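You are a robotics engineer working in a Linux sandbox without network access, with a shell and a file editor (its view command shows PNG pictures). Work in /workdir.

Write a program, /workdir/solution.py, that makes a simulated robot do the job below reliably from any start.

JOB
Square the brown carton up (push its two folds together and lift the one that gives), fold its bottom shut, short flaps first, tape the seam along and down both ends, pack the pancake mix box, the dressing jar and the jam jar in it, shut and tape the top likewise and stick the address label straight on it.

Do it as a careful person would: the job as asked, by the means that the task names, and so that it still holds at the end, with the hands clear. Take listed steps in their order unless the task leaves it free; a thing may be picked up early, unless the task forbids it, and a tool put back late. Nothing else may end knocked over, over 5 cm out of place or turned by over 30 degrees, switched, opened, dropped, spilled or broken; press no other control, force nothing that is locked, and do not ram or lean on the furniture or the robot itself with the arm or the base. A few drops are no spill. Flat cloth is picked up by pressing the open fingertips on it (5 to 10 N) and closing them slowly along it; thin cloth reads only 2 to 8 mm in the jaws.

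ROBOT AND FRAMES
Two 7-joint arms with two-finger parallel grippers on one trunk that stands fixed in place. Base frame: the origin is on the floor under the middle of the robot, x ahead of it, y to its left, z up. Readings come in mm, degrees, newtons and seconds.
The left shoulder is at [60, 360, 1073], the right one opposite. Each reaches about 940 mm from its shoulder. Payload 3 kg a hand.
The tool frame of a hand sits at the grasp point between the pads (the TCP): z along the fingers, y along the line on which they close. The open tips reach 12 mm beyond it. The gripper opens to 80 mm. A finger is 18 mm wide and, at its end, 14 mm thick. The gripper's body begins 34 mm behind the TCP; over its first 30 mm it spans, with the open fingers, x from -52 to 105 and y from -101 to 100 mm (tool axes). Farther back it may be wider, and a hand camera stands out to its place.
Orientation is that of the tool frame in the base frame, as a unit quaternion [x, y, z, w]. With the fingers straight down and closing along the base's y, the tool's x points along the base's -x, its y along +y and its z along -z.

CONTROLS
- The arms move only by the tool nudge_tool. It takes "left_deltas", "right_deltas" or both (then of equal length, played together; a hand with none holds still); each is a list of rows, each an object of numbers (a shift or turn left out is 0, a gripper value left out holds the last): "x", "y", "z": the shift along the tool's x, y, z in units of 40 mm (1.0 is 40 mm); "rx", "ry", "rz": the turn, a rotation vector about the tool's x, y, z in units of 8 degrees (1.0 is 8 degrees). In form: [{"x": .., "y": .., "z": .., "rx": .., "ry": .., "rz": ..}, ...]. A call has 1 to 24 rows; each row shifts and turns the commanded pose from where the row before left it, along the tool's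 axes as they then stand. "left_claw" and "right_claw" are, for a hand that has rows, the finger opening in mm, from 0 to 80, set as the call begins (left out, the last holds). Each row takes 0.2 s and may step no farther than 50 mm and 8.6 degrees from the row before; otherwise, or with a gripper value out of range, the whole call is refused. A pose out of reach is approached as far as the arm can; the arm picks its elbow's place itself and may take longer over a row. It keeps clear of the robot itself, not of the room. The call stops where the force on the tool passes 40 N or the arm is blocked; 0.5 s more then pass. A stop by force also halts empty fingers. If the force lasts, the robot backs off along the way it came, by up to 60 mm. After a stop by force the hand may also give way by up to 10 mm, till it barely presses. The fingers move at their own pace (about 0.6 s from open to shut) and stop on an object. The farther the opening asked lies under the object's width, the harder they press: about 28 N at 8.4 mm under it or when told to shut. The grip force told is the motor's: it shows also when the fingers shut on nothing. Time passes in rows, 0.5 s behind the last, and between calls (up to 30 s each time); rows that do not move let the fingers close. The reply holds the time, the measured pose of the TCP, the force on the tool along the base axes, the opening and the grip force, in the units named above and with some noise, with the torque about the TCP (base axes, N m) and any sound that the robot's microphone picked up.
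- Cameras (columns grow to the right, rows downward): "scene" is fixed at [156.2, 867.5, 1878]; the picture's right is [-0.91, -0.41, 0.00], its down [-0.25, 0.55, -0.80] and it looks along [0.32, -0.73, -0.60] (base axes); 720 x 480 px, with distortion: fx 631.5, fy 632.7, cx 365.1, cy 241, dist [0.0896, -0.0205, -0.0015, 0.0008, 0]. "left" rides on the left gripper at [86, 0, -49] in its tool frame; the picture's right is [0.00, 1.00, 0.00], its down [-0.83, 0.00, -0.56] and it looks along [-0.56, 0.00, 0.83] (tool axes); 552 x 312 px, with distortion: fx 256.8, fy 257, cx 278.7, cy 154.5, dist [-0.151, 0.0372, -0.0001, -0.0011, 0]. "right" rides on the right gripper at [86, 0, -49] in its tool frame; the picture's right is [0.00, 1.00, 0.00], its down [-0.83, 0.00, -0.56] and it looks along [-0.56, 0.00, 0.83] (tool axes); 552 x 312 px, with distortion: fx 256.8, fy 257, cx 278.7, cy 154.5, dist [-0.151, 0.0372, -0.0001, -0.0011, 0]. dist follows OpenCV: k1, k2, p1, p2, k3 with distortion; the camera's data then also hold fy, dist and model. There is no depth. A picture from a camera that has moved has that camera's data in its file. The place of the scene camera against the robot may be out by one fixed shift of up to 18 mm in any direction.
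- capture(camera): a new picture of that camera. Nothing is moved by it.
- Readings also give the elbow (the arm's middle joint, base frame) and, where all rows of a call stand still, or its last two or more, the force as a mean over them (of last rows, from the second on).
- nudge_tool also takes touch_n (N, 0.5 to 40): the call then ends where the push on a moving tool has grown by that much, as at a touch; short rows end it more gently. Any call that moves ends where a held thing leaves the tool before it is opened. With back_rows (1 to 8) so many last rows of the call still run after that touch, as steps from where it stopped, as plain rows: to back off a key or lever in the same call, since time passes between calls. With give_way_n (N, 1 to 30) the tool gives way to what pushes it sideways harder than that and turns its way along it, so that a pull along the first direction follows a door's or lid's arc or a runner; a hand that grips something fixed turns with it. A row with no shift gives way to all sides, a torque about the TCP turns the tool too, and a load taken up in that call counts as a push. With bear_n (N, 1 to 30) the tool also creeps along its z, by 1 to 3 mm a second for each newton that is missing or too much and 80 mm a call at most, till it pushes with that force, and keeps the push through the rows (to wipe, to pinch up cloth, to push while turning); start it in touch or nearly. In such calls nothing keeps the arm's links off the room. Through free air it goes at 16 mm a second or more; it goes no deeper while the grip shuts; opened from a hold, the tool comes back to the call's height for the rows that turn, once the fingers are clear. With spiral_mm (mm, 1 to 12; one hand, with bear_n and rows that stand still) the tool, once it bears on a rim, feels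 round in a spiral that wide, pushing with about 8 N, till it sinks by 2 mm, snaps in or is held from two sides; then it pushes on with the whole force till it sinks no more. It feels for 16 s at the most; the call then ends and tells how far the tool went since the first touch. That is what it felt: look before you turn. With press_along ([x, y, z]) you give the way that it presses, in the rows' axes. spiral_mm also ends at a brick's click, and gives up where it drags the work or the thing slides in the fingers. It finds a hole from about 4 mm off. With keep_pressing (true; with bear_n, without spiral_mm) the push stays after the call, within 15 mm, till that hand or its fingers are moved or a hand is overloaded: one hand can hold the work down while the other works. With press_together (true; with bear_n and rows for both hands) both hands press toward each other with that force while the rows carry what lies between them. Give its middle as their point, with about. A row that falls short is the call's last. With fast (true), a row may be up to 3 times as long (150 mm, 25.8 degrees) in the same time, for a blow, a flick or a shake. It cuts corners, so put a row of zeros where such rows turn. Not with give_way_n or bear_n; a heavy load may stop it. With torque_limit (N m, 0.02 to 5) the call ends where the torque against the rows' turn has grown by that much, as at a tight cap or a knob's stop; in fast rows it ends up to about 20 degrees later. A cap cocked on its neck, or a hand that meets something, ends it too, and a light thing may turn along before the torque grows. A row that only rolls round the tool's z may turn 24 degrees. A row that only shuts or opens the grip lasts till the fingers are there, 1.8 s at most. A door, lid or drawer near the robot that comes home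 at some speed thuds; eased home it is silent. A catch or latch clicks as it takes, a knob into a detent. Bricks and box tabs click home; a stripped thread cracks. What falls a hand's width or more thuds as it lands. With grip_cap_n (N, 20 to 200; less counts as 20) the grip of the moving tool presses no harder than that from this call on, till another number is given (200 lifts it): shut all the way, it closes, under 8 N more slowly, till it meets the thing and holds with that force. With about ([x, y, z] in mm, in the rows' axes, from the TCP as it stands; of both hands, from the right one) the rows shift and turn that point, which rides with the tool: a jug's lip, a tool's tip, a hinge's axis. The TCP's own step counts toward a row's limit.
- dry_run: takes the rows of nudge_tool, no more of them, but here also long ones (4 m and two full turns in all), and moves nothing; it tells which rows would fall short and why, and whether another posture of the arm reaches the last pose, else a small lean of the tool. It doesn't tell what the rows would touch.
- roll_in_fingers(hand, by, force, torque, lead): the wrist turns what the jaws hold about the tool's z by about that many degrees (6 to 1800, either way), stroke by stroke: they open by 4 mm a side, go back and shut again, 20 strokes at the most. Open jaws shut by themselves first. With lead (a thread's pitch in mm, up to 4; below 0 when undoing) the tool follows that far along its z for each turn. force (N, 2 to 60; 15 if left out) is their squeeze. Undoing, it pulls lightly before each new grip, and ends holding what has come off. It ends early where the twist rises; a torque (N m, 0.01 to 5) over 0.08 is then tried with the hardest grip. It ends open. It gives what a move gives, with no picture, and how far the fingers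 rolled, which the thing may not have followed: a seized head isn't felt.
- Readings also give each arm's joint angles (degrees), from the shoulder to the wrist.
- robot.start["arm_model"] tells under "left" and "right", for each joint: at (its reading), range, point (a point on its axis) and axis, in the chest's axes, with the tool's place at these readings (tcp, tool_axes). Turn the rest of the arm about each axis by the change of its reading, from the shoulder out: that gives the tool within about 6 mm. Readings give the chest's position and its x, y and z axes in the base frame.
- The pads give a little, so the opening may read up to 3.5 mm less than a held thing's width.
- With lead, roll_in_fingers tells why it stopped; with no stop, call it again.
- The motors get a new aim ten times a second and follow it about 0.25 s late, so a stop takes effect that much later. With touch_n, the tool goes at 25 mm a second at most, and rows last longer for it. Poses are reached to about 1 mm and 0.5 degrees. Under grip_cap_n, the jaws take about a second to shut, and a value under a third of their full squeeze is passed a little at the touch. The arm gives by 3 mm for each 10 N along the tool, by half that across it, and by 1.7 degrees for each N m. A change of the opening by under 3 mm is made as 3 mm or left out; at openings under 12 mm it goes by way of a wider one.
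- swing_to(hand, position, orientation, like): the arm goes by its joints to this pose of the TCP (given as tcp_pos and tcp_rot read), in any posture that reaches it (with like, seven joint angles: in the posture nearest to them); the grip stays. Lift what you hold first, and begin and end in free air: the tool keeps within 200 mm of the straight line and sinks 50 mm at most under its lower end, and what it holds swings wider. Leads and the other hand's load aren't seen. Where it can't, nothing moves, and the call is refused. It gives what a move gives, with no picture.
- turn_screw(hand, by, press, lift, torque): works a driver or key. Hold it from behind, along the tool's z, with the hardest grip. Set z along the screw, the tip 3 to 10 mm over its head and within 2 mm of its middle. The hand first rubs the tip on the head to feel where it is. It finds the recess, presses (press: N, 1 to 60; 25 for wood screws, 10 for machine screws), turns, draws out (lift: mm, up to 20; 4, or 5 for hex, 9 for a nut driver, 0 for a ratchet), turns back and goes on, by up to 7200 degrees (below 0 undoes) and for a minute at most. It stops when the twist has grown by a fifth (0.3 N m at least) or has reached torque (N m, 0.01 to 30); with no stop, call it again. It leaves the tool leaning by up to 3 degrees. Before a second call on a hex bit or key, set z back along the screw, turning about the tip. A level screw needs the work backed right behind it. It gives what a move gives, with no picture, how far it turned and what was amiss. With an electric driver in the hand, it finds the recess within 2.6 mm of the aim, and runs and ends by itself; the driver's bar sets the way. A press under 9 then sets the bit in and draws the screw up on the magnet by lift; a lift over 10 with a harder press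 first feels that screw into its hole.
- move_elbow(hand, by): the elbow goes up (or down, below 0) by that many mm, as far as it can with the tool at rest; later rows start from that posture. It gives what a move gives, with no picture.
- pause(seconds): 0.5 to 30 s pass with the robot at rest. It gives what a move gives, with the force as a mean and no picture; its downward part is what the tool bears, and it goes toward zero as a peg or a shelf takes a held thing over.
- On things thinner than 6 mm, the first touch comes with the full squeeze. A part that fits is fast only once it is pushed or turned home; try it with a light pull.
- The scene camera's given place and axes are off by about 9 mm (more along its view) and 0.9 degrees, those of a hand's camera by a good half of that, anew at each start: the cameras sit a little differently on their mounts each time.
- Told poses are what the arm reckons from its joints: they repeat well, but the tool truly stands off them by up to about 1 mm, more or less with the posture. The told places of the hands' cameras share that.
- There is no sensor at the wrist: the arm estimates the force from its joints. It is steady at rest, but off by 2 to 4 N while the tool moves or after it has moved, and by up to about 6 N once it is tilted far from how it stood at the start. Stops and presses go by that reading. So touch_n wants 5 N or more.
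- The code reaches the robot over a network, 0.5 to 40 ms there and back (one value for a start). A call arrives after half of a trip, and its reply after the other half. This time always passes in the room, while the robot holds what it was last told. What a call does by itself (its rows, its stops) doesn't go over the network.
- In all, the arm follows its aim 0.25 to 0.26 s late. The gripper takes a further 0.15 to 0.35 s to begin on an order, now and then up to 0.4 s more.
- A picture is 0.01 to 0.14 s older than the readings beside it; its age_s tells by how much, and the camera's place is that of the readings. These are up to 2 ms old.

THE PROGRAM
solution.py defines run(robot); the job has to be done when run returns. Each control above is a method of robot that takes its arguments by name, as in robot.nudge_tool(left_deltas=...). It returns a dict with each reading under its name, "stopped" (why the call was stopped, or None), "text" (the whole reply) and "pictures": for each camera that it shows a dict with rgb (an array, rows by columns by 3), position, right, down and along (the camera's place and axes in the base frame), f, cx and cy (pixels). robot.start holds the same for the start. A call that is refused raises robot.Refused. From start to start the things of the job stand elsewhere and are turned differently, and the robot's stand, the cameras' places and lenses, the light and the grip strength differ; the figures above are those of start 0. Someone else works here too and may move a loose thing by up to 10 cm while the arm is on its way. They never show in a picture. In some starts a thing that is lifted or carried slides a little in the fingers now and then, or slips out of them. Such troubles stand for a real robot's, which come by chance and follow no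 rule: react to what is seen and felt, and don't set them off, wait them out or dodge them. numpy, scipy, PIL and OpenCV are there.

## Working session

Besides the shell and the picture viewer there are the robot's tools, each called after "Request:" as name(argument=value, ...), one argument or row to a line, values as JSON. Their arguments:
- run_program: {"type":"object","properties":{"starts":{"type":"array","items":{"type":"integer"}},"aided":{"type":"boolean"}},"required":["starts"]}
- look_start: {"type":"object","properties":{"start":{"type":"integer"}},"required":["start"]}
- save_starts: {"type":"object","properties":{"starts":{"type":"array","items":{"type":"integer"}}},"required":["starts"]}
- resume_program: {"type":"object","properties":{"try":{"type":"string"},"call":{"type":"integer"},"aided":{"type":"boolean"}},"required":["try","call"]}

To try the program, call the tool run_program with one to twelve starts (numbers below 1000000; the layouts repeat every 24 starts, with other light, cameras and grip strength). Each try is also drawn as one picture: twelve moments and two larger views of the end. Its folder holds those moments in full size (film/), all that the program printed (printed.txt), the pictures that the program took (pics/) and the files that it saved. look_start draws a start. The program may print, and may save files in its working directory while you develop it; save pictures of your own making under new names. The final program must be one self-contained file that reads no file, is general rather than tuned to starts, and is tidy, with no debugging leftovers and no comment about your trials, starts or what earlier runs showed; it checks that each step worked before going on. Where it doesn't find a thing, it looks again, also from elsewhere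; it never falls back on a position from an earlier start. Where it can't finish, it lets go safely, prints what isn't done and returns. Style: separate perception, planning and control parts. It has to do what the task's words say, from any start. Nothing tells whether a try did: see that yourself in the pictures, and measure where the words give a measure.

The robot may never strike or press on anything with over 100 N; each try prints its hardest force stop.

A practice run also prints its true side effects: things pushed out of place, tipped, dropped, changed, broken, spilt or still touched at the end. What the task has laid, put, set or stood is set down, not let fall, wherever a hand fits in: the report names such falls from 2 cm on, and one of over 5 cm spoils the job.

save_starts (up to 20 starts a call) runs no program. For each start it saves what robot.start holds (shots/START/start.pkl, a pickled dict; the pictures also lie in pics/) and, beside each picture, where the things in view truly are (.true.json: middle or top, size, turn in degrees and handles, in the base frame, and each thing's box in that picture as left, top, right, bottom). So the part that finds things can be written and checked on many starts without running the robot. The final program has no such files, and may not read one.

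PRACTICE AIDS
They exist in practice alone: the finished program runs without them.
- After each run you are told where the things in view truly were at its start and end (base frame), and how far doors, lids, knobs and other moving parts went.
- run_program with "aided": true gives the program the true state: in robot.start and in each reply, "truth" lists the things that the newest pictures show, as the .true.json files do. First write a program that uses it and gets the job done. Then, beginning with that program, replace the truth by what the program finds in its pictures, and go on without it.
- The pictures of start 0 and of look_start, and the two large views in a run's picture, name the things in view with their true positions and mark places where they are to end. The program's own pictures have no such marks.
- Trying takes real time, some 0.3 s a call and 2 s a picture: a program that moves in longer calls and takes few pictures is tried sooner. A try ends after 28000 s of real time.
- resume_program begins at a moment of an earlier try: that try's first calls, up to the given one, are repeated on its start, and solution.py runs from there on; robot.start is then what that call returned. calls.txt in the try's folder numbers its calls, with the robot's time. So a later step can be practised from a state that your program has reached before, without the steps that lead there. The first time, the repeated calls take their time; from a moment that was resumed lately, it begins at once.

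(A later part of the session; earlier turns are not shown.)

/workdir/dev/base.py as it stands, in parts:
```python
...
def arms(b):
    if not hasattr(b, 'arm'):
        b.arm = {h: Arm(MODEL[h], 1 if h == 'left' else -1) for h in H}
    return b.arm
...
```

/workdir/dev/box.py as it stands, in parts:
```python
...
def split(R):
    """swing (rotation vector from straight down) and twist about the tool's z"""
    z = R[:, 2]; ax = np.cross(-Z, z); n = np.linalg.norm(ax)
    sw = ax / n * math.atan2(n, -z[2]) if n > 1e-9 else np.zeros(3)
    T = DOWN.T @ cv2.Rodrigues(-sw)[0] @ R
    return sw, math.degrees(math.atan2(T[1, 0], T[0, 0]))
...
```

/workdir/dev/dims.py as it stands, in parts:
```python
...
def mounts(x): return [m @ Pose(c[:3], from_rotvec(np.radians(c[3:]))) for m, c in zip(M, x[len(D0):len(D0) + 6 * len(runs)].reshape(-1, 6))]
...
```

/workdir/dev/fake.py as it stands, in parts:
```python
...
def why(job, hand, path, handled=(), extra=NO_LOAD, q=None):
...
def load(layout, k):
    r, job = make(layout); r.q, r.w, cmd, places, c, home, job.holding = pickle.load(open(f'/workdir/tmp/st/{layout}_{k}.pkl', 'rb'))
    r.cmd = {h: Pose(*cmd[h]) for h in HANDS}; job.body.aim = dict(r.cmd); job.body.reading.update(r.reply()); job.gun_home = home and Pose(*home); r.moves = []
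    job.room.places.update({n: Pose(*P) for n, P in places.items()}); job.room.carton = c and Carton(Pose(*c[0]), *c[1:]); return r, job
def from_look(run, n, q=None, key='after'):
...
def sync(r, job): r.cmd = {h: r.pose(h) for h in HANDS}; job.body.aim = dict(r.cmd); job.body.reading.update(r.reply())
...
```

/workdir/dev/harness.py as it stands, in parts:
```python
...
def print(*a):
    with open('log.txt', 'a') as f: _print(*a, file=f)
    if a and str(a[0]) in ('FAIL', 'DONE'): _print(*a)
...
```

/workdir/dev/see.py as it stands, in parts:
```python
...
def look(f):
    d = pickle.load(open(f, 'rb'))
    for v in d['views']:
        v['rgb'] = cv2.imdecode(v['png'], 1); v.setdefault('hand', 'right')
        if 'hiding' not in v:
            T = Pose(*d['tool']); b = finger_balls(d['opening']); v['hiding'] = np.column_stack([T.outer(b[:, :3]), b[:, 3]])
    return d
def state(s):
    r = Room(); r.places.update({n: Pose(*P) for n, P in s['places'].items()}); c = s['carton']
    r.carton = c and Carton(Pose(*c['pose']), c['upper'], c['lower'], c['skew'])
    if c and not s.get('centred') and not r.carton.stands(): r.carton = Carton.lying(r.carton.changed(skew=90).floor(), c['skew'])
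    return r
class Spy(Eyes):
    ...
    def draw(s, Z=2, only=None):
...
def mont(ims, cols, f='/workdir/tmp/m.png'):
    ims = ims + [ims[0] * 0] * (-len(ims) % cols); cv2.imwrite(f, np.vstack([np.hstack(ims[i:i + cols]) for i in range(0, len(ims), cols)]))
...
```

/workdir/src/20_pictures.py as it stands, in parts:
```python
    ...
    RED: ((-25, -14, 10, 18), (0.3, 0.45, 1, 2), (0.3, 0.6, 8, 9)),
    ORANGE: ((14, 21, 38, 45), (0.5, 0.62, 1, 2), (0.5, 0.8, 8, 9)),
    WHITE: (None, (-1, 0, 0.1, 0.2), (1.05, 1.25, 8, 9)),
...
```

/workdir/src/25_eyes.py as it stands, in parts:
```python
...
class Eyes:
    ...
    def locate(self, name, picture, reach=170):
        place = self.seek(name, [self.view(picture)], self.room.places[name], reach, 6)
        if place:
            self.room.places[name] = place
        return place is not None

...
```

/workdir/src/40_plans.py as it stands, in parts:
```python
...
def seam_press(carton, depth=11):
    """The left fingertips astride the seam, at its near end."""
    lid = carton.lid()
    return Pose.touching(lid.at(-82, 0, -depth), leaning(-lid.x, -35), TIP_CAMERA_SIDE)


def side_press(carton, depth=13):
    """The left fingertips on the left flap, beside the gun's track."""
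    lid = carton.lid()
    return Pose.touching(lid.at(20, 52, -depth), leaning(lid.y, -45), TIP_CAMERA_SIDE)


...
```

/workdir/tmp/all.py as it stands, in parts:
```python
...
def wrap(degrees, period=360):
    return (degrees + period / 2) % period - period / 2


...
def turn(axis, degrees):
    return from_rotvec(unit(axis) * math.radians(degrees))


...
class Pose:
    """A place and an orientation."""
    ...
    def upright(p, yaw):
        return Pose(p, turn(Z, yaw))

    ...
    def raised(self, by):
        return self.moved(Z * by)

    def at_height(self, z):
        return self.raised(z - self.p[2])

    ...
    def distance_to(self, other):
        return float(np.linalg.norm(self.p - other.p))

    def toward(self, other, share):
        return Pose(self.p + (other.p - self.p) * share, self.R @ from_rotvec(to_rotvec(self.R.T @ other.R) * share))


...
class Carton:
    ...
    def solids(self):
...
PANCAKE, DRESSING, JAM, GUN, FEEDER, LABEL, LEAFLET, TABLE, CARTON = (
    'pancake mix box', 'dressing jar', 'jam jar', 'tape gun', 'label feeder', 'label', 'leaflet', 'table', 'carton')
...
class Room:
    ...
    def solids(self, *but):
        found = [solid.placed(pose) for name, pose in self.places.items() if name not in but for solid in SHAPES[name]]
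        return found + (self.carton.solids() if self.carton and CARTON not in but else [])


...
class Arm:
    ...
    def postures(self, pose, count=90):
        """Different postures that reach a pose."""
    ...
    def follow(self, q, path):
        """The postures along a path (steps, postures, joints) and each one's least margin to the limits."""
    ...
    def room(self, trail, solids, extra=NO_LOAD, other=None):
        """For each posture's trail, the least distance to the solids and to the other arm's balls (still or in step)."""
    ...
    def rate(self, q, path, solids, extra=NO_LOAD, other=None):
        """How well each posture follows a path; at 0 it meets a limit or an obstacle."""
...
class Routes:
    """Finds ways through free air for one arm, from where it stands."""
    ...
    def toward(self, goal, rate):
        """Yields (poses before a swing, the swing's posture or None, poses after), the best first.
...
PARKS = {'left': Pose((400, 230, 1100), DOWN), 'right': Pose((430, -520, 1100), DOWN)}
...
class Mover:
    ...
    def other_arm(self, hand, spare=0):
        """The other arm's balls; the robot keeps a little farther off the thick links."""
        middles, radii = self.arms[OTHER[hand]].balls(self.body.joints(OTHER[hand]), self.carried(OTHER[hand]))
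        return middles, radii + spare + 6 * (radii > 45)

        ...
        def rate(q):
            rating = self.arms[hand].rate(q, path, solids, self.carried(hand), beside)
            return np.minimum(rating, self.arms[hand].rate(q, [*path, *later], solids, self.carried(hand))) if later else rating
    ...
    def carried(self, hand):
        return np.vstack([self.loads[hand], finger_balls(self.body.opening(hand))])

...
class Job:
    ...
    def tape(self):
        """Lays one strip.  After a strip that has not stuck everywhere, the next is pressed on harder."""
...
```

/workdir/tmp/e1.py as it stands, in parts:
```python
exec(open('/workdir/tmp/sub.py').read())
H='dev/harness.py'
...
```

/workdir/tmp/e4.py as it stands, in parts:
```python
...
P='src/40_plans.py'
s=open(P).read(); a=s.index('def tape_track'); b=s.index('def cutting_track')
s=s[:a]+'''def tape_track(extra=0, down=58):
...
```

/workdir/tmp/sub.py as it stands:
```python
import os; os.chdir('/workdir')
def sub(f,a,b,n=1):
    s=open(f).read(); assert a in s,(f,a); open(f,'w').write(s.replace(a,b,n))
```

View /workdir/tmp/m.png

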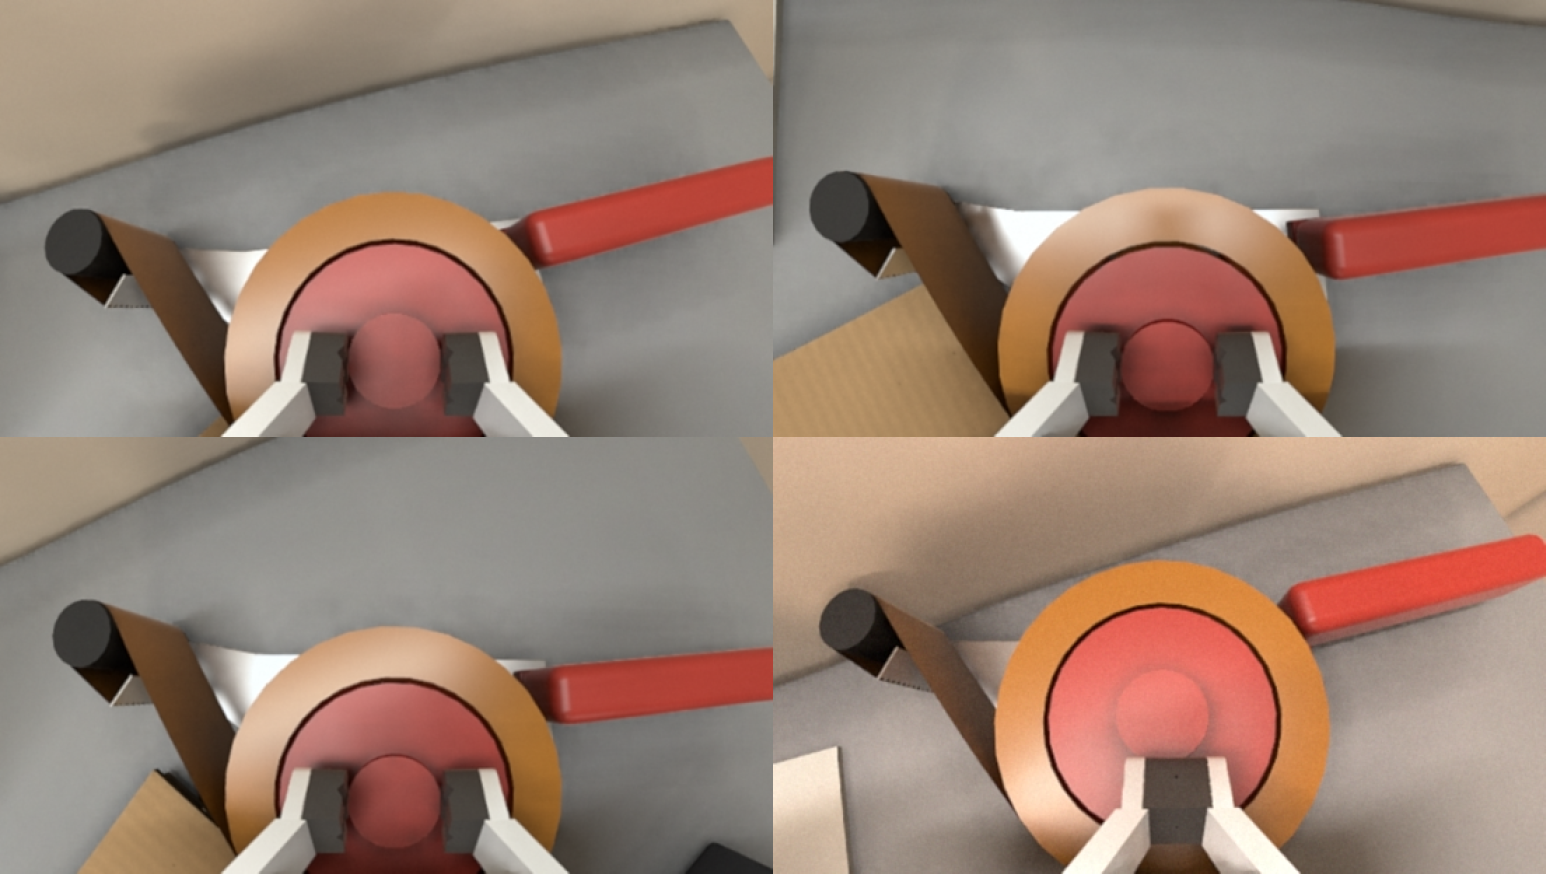

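```bash
cd /workdir; cat > tmp/t3.py <<'E'
exec(open('/workdir/dev/see.py').read())
ims=[]
for f in ('080_start5/look002','080_start10/look002','080_start10/look005','078_start7/look016','078_start2/look014','078_start0/look031'):
    d=look('/workdir/runs/%s.pkl'%f); e=Spy(state(d['prior'])); e.mounts['right']=Pose(*d['mount']); e.log=[]
    print(f,e.locate(GUN,d['views'][0]),e.log); ims+=e.draw(1.5)
mont(ims,2)
E
python3 tmp/t3.py
```

```text
080_start5/look002 False ['tape 30/95']
080_start10/look002 True ['tape 46/90']
080_start10/look005 True ['tape 48/99']
078_start7/look016 True ['tape 63/103']
078_start2/look014 True ['tape 52/101']
078_start0/look031 True ['tape 44/83']
```

View /workdir/tmp/m.png

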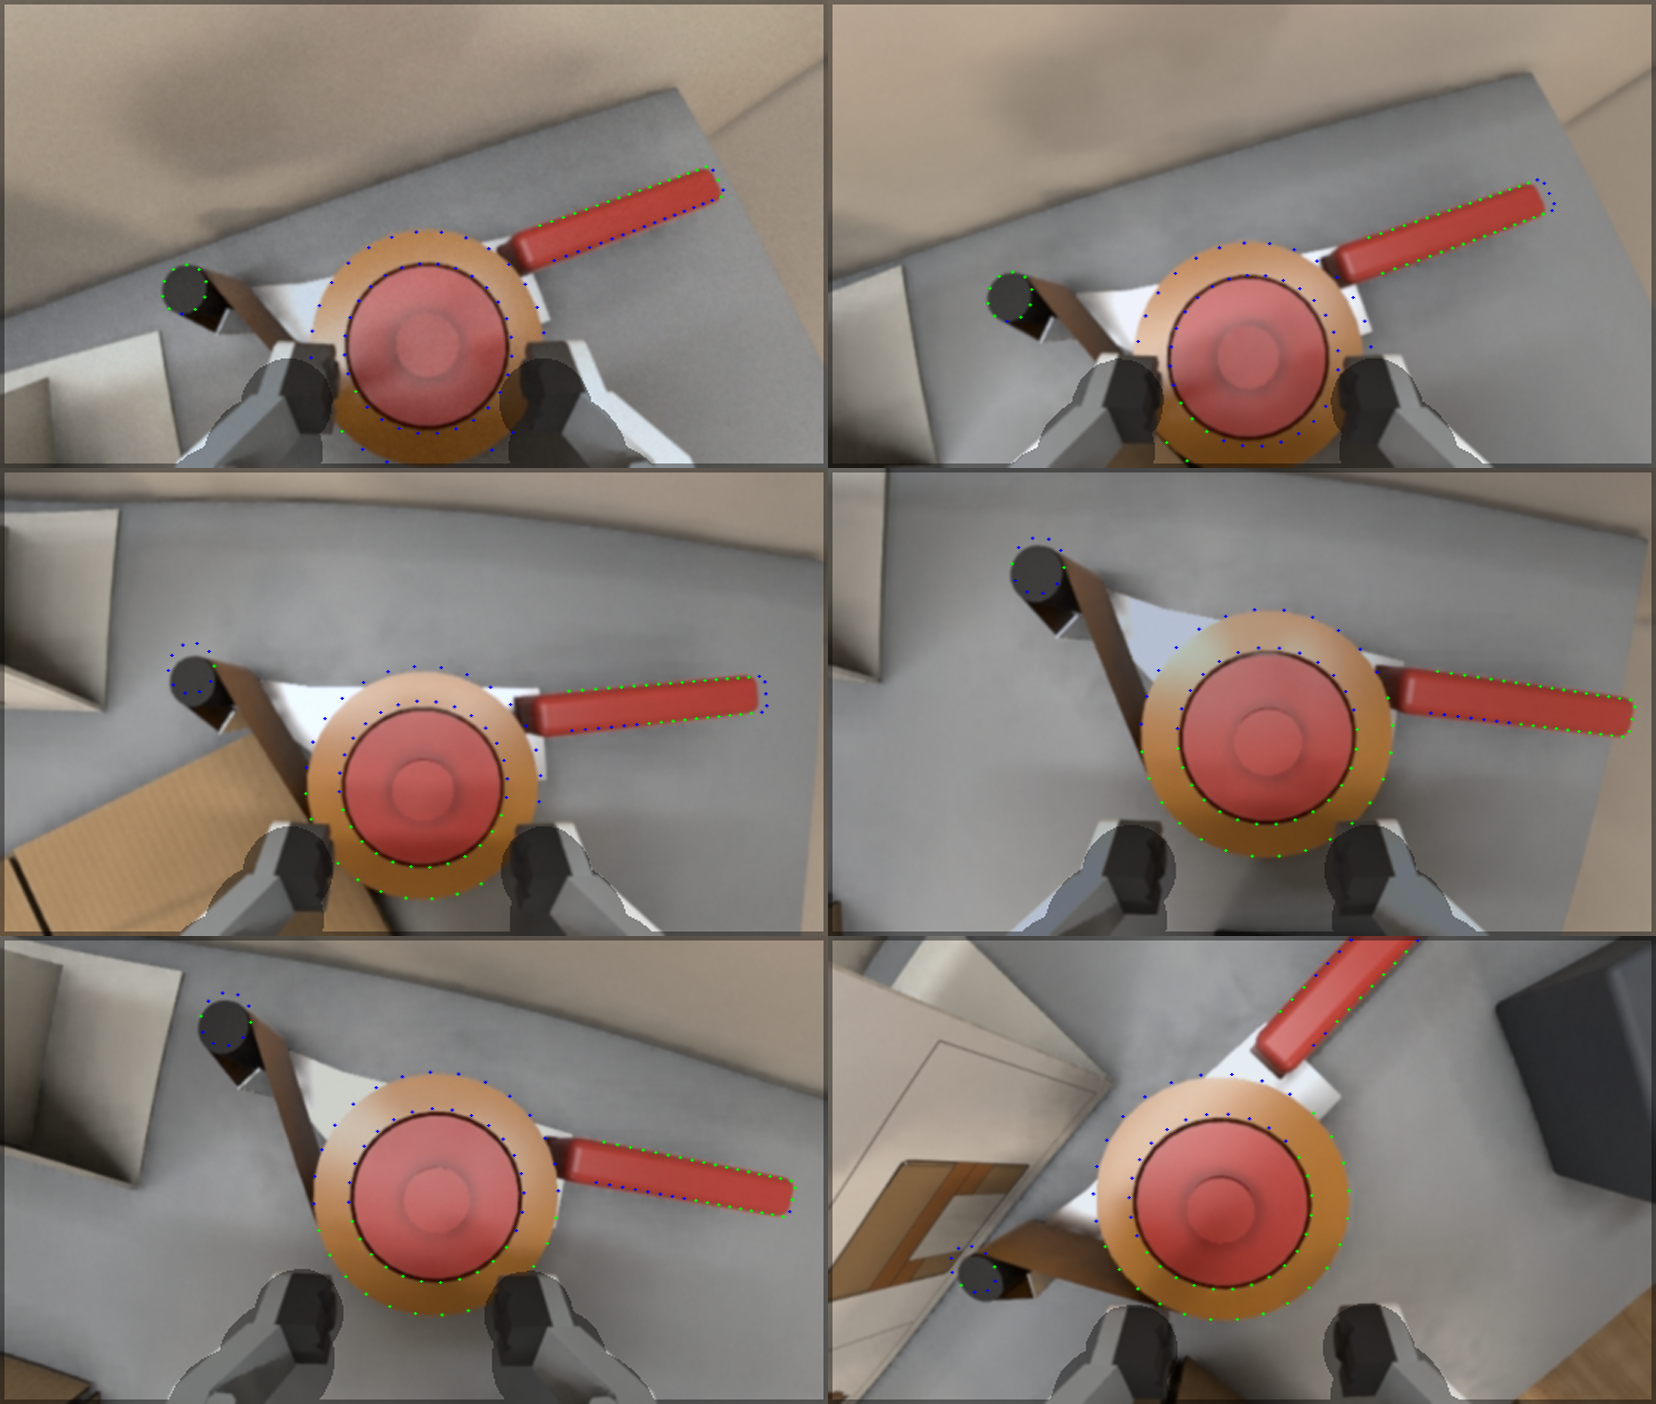

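```bash
cd /workdir; python3 - <<'E'
exec(open('/workdir/tmp/sub.py').read())
sub('src/20_pictures.py',"ORANGE: ((14, 21, 38, 45), (0.5, 0.62, 1, 2), (0.5, 0.8, 8, 9)),","ORANGE: ((10, 18, 38, 45), (0.12, 0.26, 1, 2), (0.5, 0.8, 8, 9)),")
E
cat > tmp/t4.py <<'E'
exec(open('/workdir/dev/see.py').read())
import collections
files=sorted(glob.glob('/workdir/runs/078_start*/look*.pkl')+glob.glob('/workdir/runs/080_start*/look*.pkl'))
R=[]
for f in files[int(sys.argv[1])::2]:
    d=pickle.load(open(f,'rb'))
    if d['kind']!='locate' or d['name']!=GUN: continue
    d=look(f); e=Spy(state(d['prior'])); e.mounts['right']=Pose(*d['mount']); e.log=[]
    ok=e.locate(GUN,d['views'][0]); t=d['truth'].get('red tape gun'); P=e.room.places[GUN]; a,b=map(int,e.log[0].split()[1].split('/'))
    old=Pose(*d['after']['places'][GUN])
    er=t and np.r_[P.p[:2]-t['centre'][:2],wrap(P.yaw-t['yaw'],90)]
    if a/b<0.6 or not ok or (t and np.abs(er).max()>3) or old.distance_to(P)>2.5: print(f[14:-4],ok,e.log,er,'moved %.1f'%old.distance_to(P))
    if t: R.append(er)
print(len(R),np.mean(R,0),np.std(R,0))
E
export OMP_NUM_THREADS=1; python3 tmp/t4.py 0 & python3 tmp/t4.py 1; wait
```

```text
078_start15/look008 True ['tape 86/86'] [ 0.9 -3.4 -0.2] moved 0.0
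078_start15/look074 True ['tape 85/86'] [ 0.9 -3.  -0. ] moved 0.0
078_start15/look090 True ['tape 67/72'] [ 1.9 -3.1  0.1] moved 0.5
080_start10/look005 True ['tape 59/99'] [ 1.2 -2.5 -0.9] moved 2.0
080_start5/look001 True ['tape 85/86'] [-3.1  1.8 -0.8] moved 0.0
98 [ 0.6 -0.6 -0.3] [1.2 1.3 0.4]
078_start10/look011 True ['tape 48/86'] [-2.8 -1.7 -0.5] moved 0.0
078_start10/look069 True ['tape 51/86'] [-2.6 -1.9 -0.1] moved 0.0
078_start15/look009 True ['tape 85/86'] [ 0.9 -3.4 -0.2] moved 0.0
078_start15/look073 True ['tape 86/86'] [ 0.8 -3.  -0.1] moved 0.0
080_start10/look002 True ['tape 59/92'] [ 1.  -1.3 -0.6] moved 2.6
080_start5/look002 True ['tape 65/96'] [ 3.5 -4.9 -0.3] moved 9.4
080_start5/look004 True ['tape 85/86'] [-3.4  1.4 -0.9] moved 0.0
99 [ 0.6 -0.6 -0.3] [1.3 1.2 0.4]
```

```bash
cd /workdir; tail -14 runs/078_start18/log.txt | cut -c1-250; tail -12 runs/078_start9/log.txt | cut -c1-250; tail -12 runs/078_start1/log.txt | cut -c1-250;  tail -14 runs/078_start0/log.txt | cut -c1-330
```

```text
    9 t122   cart 233/300 [ 705.  -185.6] 11.7  2.0 err[-1.6 -0.6 -0.2] true  skew 2.0  
   10 t198   cart 302/367 [ 629.  -334.3] -0.6  92.1 err[-2.4 -0.1 -0.3] true  skew 91.3  
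== 2 stand_up 198 call 95
   11 t235 MISS  cart 215/348 [ 648. -215.] -0.0 [0 0 0 0] 92.1 err[ 3.3 -1.2 -0.4] true 0 -0 0 -0 skew 86.3  
   12 t245   cart 459/699 [ 645.3 -211.3] 0.3 [-1 -1  1 -1] 87.4 err[ 0.7  2.5 -0.5] true 0 -0 0 -0 skew 86.3  
== 3 close 245 call 111
   13 t265 r   tape 86/86 [ 948.5 -606.3] 84 err(-1.5 0.7 -0.0)  
   14 t272 r   tape 86/86 [ 948.2 -606.4] 84 err(-1.8 0.6 -0.0)  
   15 t287 r   tape 76/86 [ 948.8 -606.7] 84 err(-1.2 0.3 -0.1)  
  TROUBLE the tape gun is not to be seen [('close', 2159), ('stage_gun', 2237), ('find', 1841)]
  TROUBLE the tape gun is not to be seen [('close', 2159), ('stage_gun', 2237), ('find', 1841)]
  TROUBLE the tape gun is not to be seen [('close', 2159), ('stage_gun', 2237), ('find', 1841)]
FAIL the tape gun is not to be seen
 t360 L [ 401.2  230.9 1099.5] F[0.7 0.3 0.2] w30.1 R [ 771.6 -414.9  851.2] F[ 1.6  0.2 -0.8] w80.1
   20 t462 r   tape 59/86 [ 821.3 -470.1] 82   
   21 t470 r   tape 61/76 [ 821.8 -471.1] 82 err(0.8 -2.1 -0.3)  
  NOTE sunk 7.500882823596969
   22 t506 far [ 1.  -1.  18.9] [ 4.3  0.  -1.7] 21.9 rips 3 snaps 0 (array([-44.3,  17.5,   3.5]), 90)
   23 t534 top [-4.6  0.8 20.7] [ 1.2 -1.  -2.3] 21.9 rips 14 snaps 0 (array([-44.3,  17.2,   3. ]), 90)
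  NOTE rips [3, 11, 2]
   24 t554 near [-1.1 -0.2 19.5] [-4.1 -0.7 -4.3] 21.9 rips 16 snaps 0 (array([-43.4,  17.1,   3.6]), 90)
    heard t570 ['heard: snap']
  NOTE cut 24
  TROUBLE the right hand finds no way there [('close', 2168), ('tape', 2305), ('put_back', 1923), ('reach', 1726)]
FAIL the right hand finds no way there
 t584 L [ 401.6  229.7 1101.2] F[-0.4  0.6  0.8] w40.0 R [ 406.  -378.8 1102.8] F[ 2.9 -1.  -7.3] w21.9
  TROUBLE the tape has not stuck all along the seam and down both ends [('close', 2168), ('tape', 2307)]
   81 t1571 r   tape 70/86 [ 843.7 -472.2] 57 err(1.7 -0.2 -0.3)  
   82 t1577 MISS  cart 109/207 [ 656.5 -201.2] -3.6 [89 89 57 89] 94.6 err[-1.3  1.5 -0.2] true 90 90 90 90 skew 87.9  
   83 t1584   cart 197/399 cart 199/400 [ 656.8 -201.1] -3.5 [84 88 55 90] 94.6 err[-1.   1.7 -0.2] true 90 90 90 90 skew 87.9  
   84 t1652 MISS  cart 62/119 [ 656.8 -201.1] -3.5 [90 90 90 90] 94.6 err[-2.6 -0.2 -0.2] true 90 90 90 - skew 87.9  
   85 t1656   cart 136/259 [ 662.8 -197.8] -5.6 [90 90 90 90] 94.6 err[ 3.4  1.8 -0.2] true 90 90 90 - skew 87.9  
   86 t1662 r   tape 70/86 [ 843.8 -471.6] 57 err(1.8 0.4 -0.3)  
   87 t1665 r   tape 72/86 [ 843.5 -471.6] 57 err(1.5 0.4 -0.3)  
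   88 t1674 r   tape 61/75 [ 842.8 -472.4] 56 err(0.8 -0.4 -0.5)  
  TROUBLE the right hand finds no way there [('close', 2168), ('tape', 2293), ('reach', 1726)]
FAIL the right hand finds no way there
 t1713 L [ 399.9  229.9 1098.3] F[2.6 0.8 1.2] w29.9 R [ 432.1 -515.2 1103.6] F[ 0.8  0.5 -0.2] w50.0
   57 t984 r   jam  10/10 [ 590.2 -217.8] 156 err(0.2 0.2 0.0)  
== 8 gather 984 call 388
   58 t987   cart 266/300 [ 647.9 -217.8] 0.9 [-71  -1 -67   0] 92.5 err[ 0.1 -0.  -0.2] true -68 0 -67 0 skew 87.6  
   59 t1022   cart 245/302 [ 647.8 -218.3] 1.0 [ -9  -1 -10  -2] 92.5 err[ 0.2 -0.8 -0.2] true -10 0 -9 0 skew 87.6  
== 9 close 1022 call 400
   60 t1033 r   tape 82/86 [ 893.8 -611.5] 90 err(1.8 -0.5 0.1)  
  TROUBLE the tape gun is not to be seen [('close', 2159), ('stage_gun', 2239), ('slide_gun', 2227), ('approach', 1860), ('find', 1841)]
    SHORT ['right hand out of reach, approached as far as the arm can: row 3 (row 3: the arm is stretched; short by 10.0 mm and 0.0 degrees)'] [33.2, -35.6, -10.4, 147.7, -6.9, 67.0, 27.4] [-27.9, 65.9, 20.3, 28.0, -15.6, 85.3, -47.0]
  TROUBLE the tape gun is not to be seen [('close', 2159), ('stage_gun', 2237), ('find', 1841)]
    SHORT ['right hand out of reach, approached as far as the arm can: row 3 (row 3: the arm is stretched; short by 9.0 mm and 0.0 degrees)'] [33.2, -35.6, -10.4, 147.7, -6.9, 67.0, 27.4] [-27.3, 65.3, 19.1, 26.2, -14.5, 87.2, -47.3]
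  TROUBLE the tape gun is not to be seen [('close', 2159), ('stage_gun', 2237), ('find', 1841)]
    SHORT ['right hand out of reach, approached as far as the arm can: row 3 (row 3: the arm is stretched; short by 10.0 mm and 0.0 degrees)'] [33.2, -35.6, -10.4, 147.7, -6.9, 67.0, 27.4] [-26.7, 63.6, 16.5, 26.4, -12.0, 88.1, -47.7]
FAIL the tape gun is not to be seen
 t1049 L [ 398.1  229.  1100.5] F[-1.   0.2  0.6] w50.5 R [ 804.2 -652.6 1026. ] F[-0.2 -0.3  1.2] w80.0
```

```bash
cd /workdir; tail -5 runs/078_start9/calls.txt | cut -c1-300; cat > tmp/t5.py <<'E'
exec(open('/workdir/dev/fake.py').read().split("if __name__")[0])
import sys; sys.argv.append('-v')
r,job=from_look('078_start9',21)
arm=job.mover.arms['right']
Q=arm.postures(job.body.aim['right']); print(Q)
job.holding=True
P=seam_press(job.room.carton); L=job.mover.arms['left']; ql=L.postures(P); rt=L.rate(ql,[P,side_press(job.room.carton)],job.room.solids(CARTON)); r.q['left']=ql[[rt.argmax()]]; r.w['left']=30; sync(r,job)
q0=dict(r.q)
job.stage_gun=lambda:None
try: job.tape()
except Trouble as e: print(e, r.q)
print(r.q)
E
python3 tmp/t5.py 2>&1 | cut -c1-200
```

```text
261 576.4 s dry_run
262 580.5 s nudge_tool
263 582.7 s pause
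264 583.7 s nudge_tool
265 585.0 s capture
[[ -19.   62.   14.   54.  -14.   66.  -88.]
 [   7.   66.  -36.   53.   35.   70. -105.]
 [ -11.   61.   -0.   54.    0.   65.  -93.]
 [ -27.   65.   31.   53.  -30.   69.  -82.]
 [  -1.   62.  -18.   54.   17.   66.  -99.]
 [  12.   71.  -49.   52.   48.   74. -108.]
 [ -39.   80.   70.   50.  -70.   82.  -74.]
 [  19.   90.  -90.   50.   90.   90. -113.]
 [ -34.   71.   50.   52.  -49.   74.  -77.]
 [ -37.   75.   58.   51.  -58.   77.  -75.]
 [ -41.   94.   97.   50.  -98.   93.  -73.]
 [ 151.  -66. -144.   53.  -36.   70.  -80.]]
  no way right [ 405. -375. 1080.] -> [ 833. -515.  869.] other gap 556.7261758411111
   q [-11.  60.  -0.  54.   0.  66. -93.] arm 469 margin 18 j4 at 3/4 ['leaflet -5 step 3 ball 101']
   q [-19.  61.  14.  53. -14.  67. -88.] arm 490 margin 18 j4 at 3/4 ['leaflet -5 step 3 ball 101']
   q [ -2.  62. -18.  53.  18.  67. -99.] arm 442 margin 18 j4 at 3/4 ['leaflet -5 step 3 ball 101']
   q [-11.  60.  -0.  54.   0.  66. -93.] arm 469 margin 24 j4 at 0/2 []
   q [-19.  61.  14.  53. -14.  67. -88.] arm 490 margin 23 j4 at 1/2 []
   q [ -2.  62. -18.  53.  18.  67. -99.] arm 442 margin 23 j4 at 1/2 []
  from [[-37.  -4.   0. 144.  60. 113.  -1.]]
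   q [-37.  -4.   0. 144.  60. 113.  -1.] arm 469 margin -30 j4 at 26/30 ['leaflet -5 step 29 ball 101']
   q [-37.  -4.   0. 144.  60. 113.  -1.] arm 460 margin -148 j7 at 38/42 ['leaflet -5 step 41 ball 101']
   q [-37.  -4.   0. 144.  60. 113.  -1.] arm 468 margin -30 j4 at 27/31 ['leaflet -5 step 30 ball 101']
   q [-37.  -4.   0. 144.  60. 113.  -1.] arm 451 margin -148 j7 at 33/42 ['leaflet -5 step 41 ball 101']
   q [-37.  -4.   0. 144.  60. 113.  -1.] arm 469 margin -30 j4 at 27/31 ['leaflet -5 step 30 ball 101']
   q [-37.  -4.   0. 144.  60. 113.  -1.] arm 456 margin -148 j7 at 38/42 ['leaflet -5 step 41 ball 101']
   q [-37.  -4.   0. 144.  60. 113.  -1.] arm 470 margin 1 j4 at 21/30 ['leaflet -5 step 29 ball 101']
   q [-37.  -4.   0. 144.  60. 113.  -1.] arm 439 margin -144 j7 at 33/42 ['leaflet -5 step 41 ball 101']
   q [-37.  -4.   0. 144.  60. 113.  -1.] arm 469 margin -30 j4 at 27/31 ['leaflet -5 step 30 ball 101']
   q [-37.  -4.   0. 144.  60. 113.  -1.] arm 470 margin -148 j7 at 38/42 ['leaflet -5 step 41 ball 101']
the right hand finds no way there {'left': array([[ 14., -34.,   6., 147.,   4.,  67.,  18.]]), 'right': array([[-37.,  -4.,   0., 144.,  60., 113.,  -1.]])}
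{'left': array([[ 14., -34.,   6., 147.,   4.,  67.,  18.]]), 'right': array([[-37.,  -4.,   0., 144.,  60., 113.,  -1.]])}
```

```bash
cd /workdir; python3 - <<'E'
import pickle
d=pickle.load(open('/workdir/runs/078_start18/look015.pkl','rb')); print(d['tool'])
E
tail -22 runs/078_start18/calls.txt | cut -c1-80; ls runs/078_start18/pics | tail -3
```

```text
(array([ 921. , -563. ,  873.1]), array([[-0.64399203,  0.55043977,  0.53131001],
       [ 0.42334038,  0.83487327, -0.35180895],
       [-0.63722617, -0.00163718, -0.77067512]]))
135 261.6 s dry_run
136 264.9 s nudge_tool
137 264.9 s capture
138 270.3 s dry_run
139 271.9 s nudge_tool
140 271.9 s capture
141 281.0 s nudge_tool
142 283.0 s nudge_tool
143 284.5 s swing_to
144 286.6 s nudge_tool
145 286.6 s capture
146 292.0 s nudge_tool
147 293.8 s nudge_tool
148 299.1 s nudge_tool
149 304.4 s nudge_tool
150 309.0 s nudge_tool
151 310.3 s nudge_tool
152 311.4 s nudge_tool
153 328.3 s pause
154 343.8 s pause
155 359.8 s pause
156 360.5 s capture
178_right.png
192_scene.json
192_scene.png
```

```bash
cd /workdir; cat > tmp/t5.py <<'E'
exec(open('/workdir/dev/fake.py').read().split("if __name__")[0])
import sys; sys.argv.append('-v')
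r,job=from_look('078_start18',15)
arm=job.mover.arms['right']; T=job.body.aim['right']; Q=arm.postures(T)
print({n:(P.p,P.yaw) for n,P in job.room.places.items()})
for yaw in (0,10,20,-10):
  end=Pose((771.6,-414.9,851.2),turn(Z,yaw)@T.R)
  tr,m=arm.follow(Q,[T,T.raised(-70),end.raised(-50),end]); ok=m>0
  for q in tr[-1][ok][:4]:
    r.q['right']=q[None]; r.w['right']=80; sync(r,job); job.room.places[GUN]=Pose.upright((790,-450,740),84+yaw)
    R=Routes(arm,q[None],end,job.room.solids(),job.mover.carried('right'),job.mover.other_arm('right'))
    print(yaw,q,arm.room(q[None,None],job.room.solids(),job.mover.carried('right')),len(list(itertools.islice(R.toward(PARKS['right'],lambda q:np.full(len(q),30.)),1))))
    why(job,'right',[end,end.at_height(1040)],(),job.mover.carried('right'),q[None])
E
python3 tmp/t5.py 2>&1 | cut -c1-300
```

```text
{'table': (array([ 791., -329.,  740.]), 0.11770739836465416), 'leaflet': (array([ 936., -146.,  740.]), 8.136968210066037), 'label feeder': (array([ 662., -578.,  740.]), -6.595401884256225), 'tape gun': (array([ 949., -607.,  740.]), 83.90744105284188), 'jam jar': (array([736.,  37., 740.]), 0.000
0 [ 30.  47. -37. 110. -15.  -1.  58.] [-14.] 0
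   q [ 30.  47. -37. 110. -15.  -1.  58.] arm 328 margin 32 j6 at 0/7 ['carton -18 step 2 ball 1']
0 [-34.  44.  33. 102. -97.  33. 102.] [-0.] 1
   q [-34.  44.  33. 102. -97.  33. 102.] arm 467 margin 17 j7 at 0/7 ['carton -0 step 0 ball 26']
0 [ 50.  63. -53. 103.  72.  12.  -8.] [-54.] 0
   q [ 50.  63. -53. 103.  72.  12.  -8.] arm 230 margin 36 j2 at 0/7 ['carton -54 step 0 ball 0']
0 [ 45.  58. -46. 104.  60.   6.  -1.] [-46.] 0
   q [ 45.  58. -46. 104.  60.   6.  -1.] arm 252 margin 39 j6 at 0/7 ['carton -46 step 0 ball 0']
10 [ 22.  44. -30. 111. -17.  -7.  47.] [1.] 1
   q [ 22.  44. -30. 111. -17.  -7.  47.] arm 358 margin 26 j6 at 0/7 ['carton -3 step 2 ball 1']
10 [ -36.   45.   33.  102. -101.   26.   96.] [11.] 1
   q [ -36.   45.   33.  102. -101.   26.   96.] arm 482 margin 23 j7 at 0/7 ['carton 11 step 1 ball 24']
10 [ 40.  55. -41. 102.  81.   5. -33.] [-54.] 0
   q [ 40.  55. -41. 102.  81.   5. -33.] arm 271 margin 38 j6 at 0/7 ['carton -54 step 0 ball 0']
10 [ 32.  50. -31. 104.  66.  -2. -26.] [-46.] 0
   q [ 32.  50. -31. 104.  66.  -2. -26.] arm 297 margin 31 j6 at 0/7 ['carton -46 step 0 ball 0']
20 [ 11.  42. -20. 112. -21. -12.  36.] [16.] 1
   q [ 11.  42. -20. 112. -21. -12.  36.] arm 398 margin 21 j6 at 0/7 ['carton 14 step 2 ball 1']
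20 [ -38.   46.   33.  101. -103.   18.   88.] [16.] 1
   q [ -38.   46.   33.  101. -103.   18.   88.] arm 494 margin 31 j7 at 0/7 []
20 [ 28.  48. -28. 100.  92.   2. -62.] [-48.] 0
   q [ 28.  48. -28. 100.  92.   2. -62.] arm 318 margin 35 j6 at 0/7 ['carton -48 step 0 ball 0']
20 [ 15.  44. -11. 101.  79.  -7. -58.] [-46.] 0
   q [ 15.  44. -11. 101.  79.  -7. -58.] arm 344 margin 26 j6 at 0/7 ['carton -46 step 0 ball 0']
-10 [ 35.  49. -42. 108. -13.   7.  68.] [-31.] 0
   q [ 35.  49. -42. 108. -13.   7.  68.] arm 308 margin 40 j6 at 0/7 ['carton -34 step 1 ball 1']
-10 [-31.  45.  34. 101. -92.  41. 107.] [-16.] 0
   q [-31.  45.  34. 101. -92.  41. 107.] arm 450 margin 12 j7 at 0/7 ['carton -16 step 0 ball 26']
-10 [ 55.  72. -61. 102.  66.  20.  13.] [-56.] 0
   q [ 55.  72. -61. 102.  66.  20.  13.] arm 208 margin 27 j2 at 0/7 ['carton -56 step 1 ball 0']
-10 [ 52.  66. -56. 104.  56.  15.  18.] [-49.] 0
   q [ 52.  66. -56. 104.  56.  15.  18.] arm 222 margin 33 j2 at 0/7 ['carton -50 step 1 ball 0']
```

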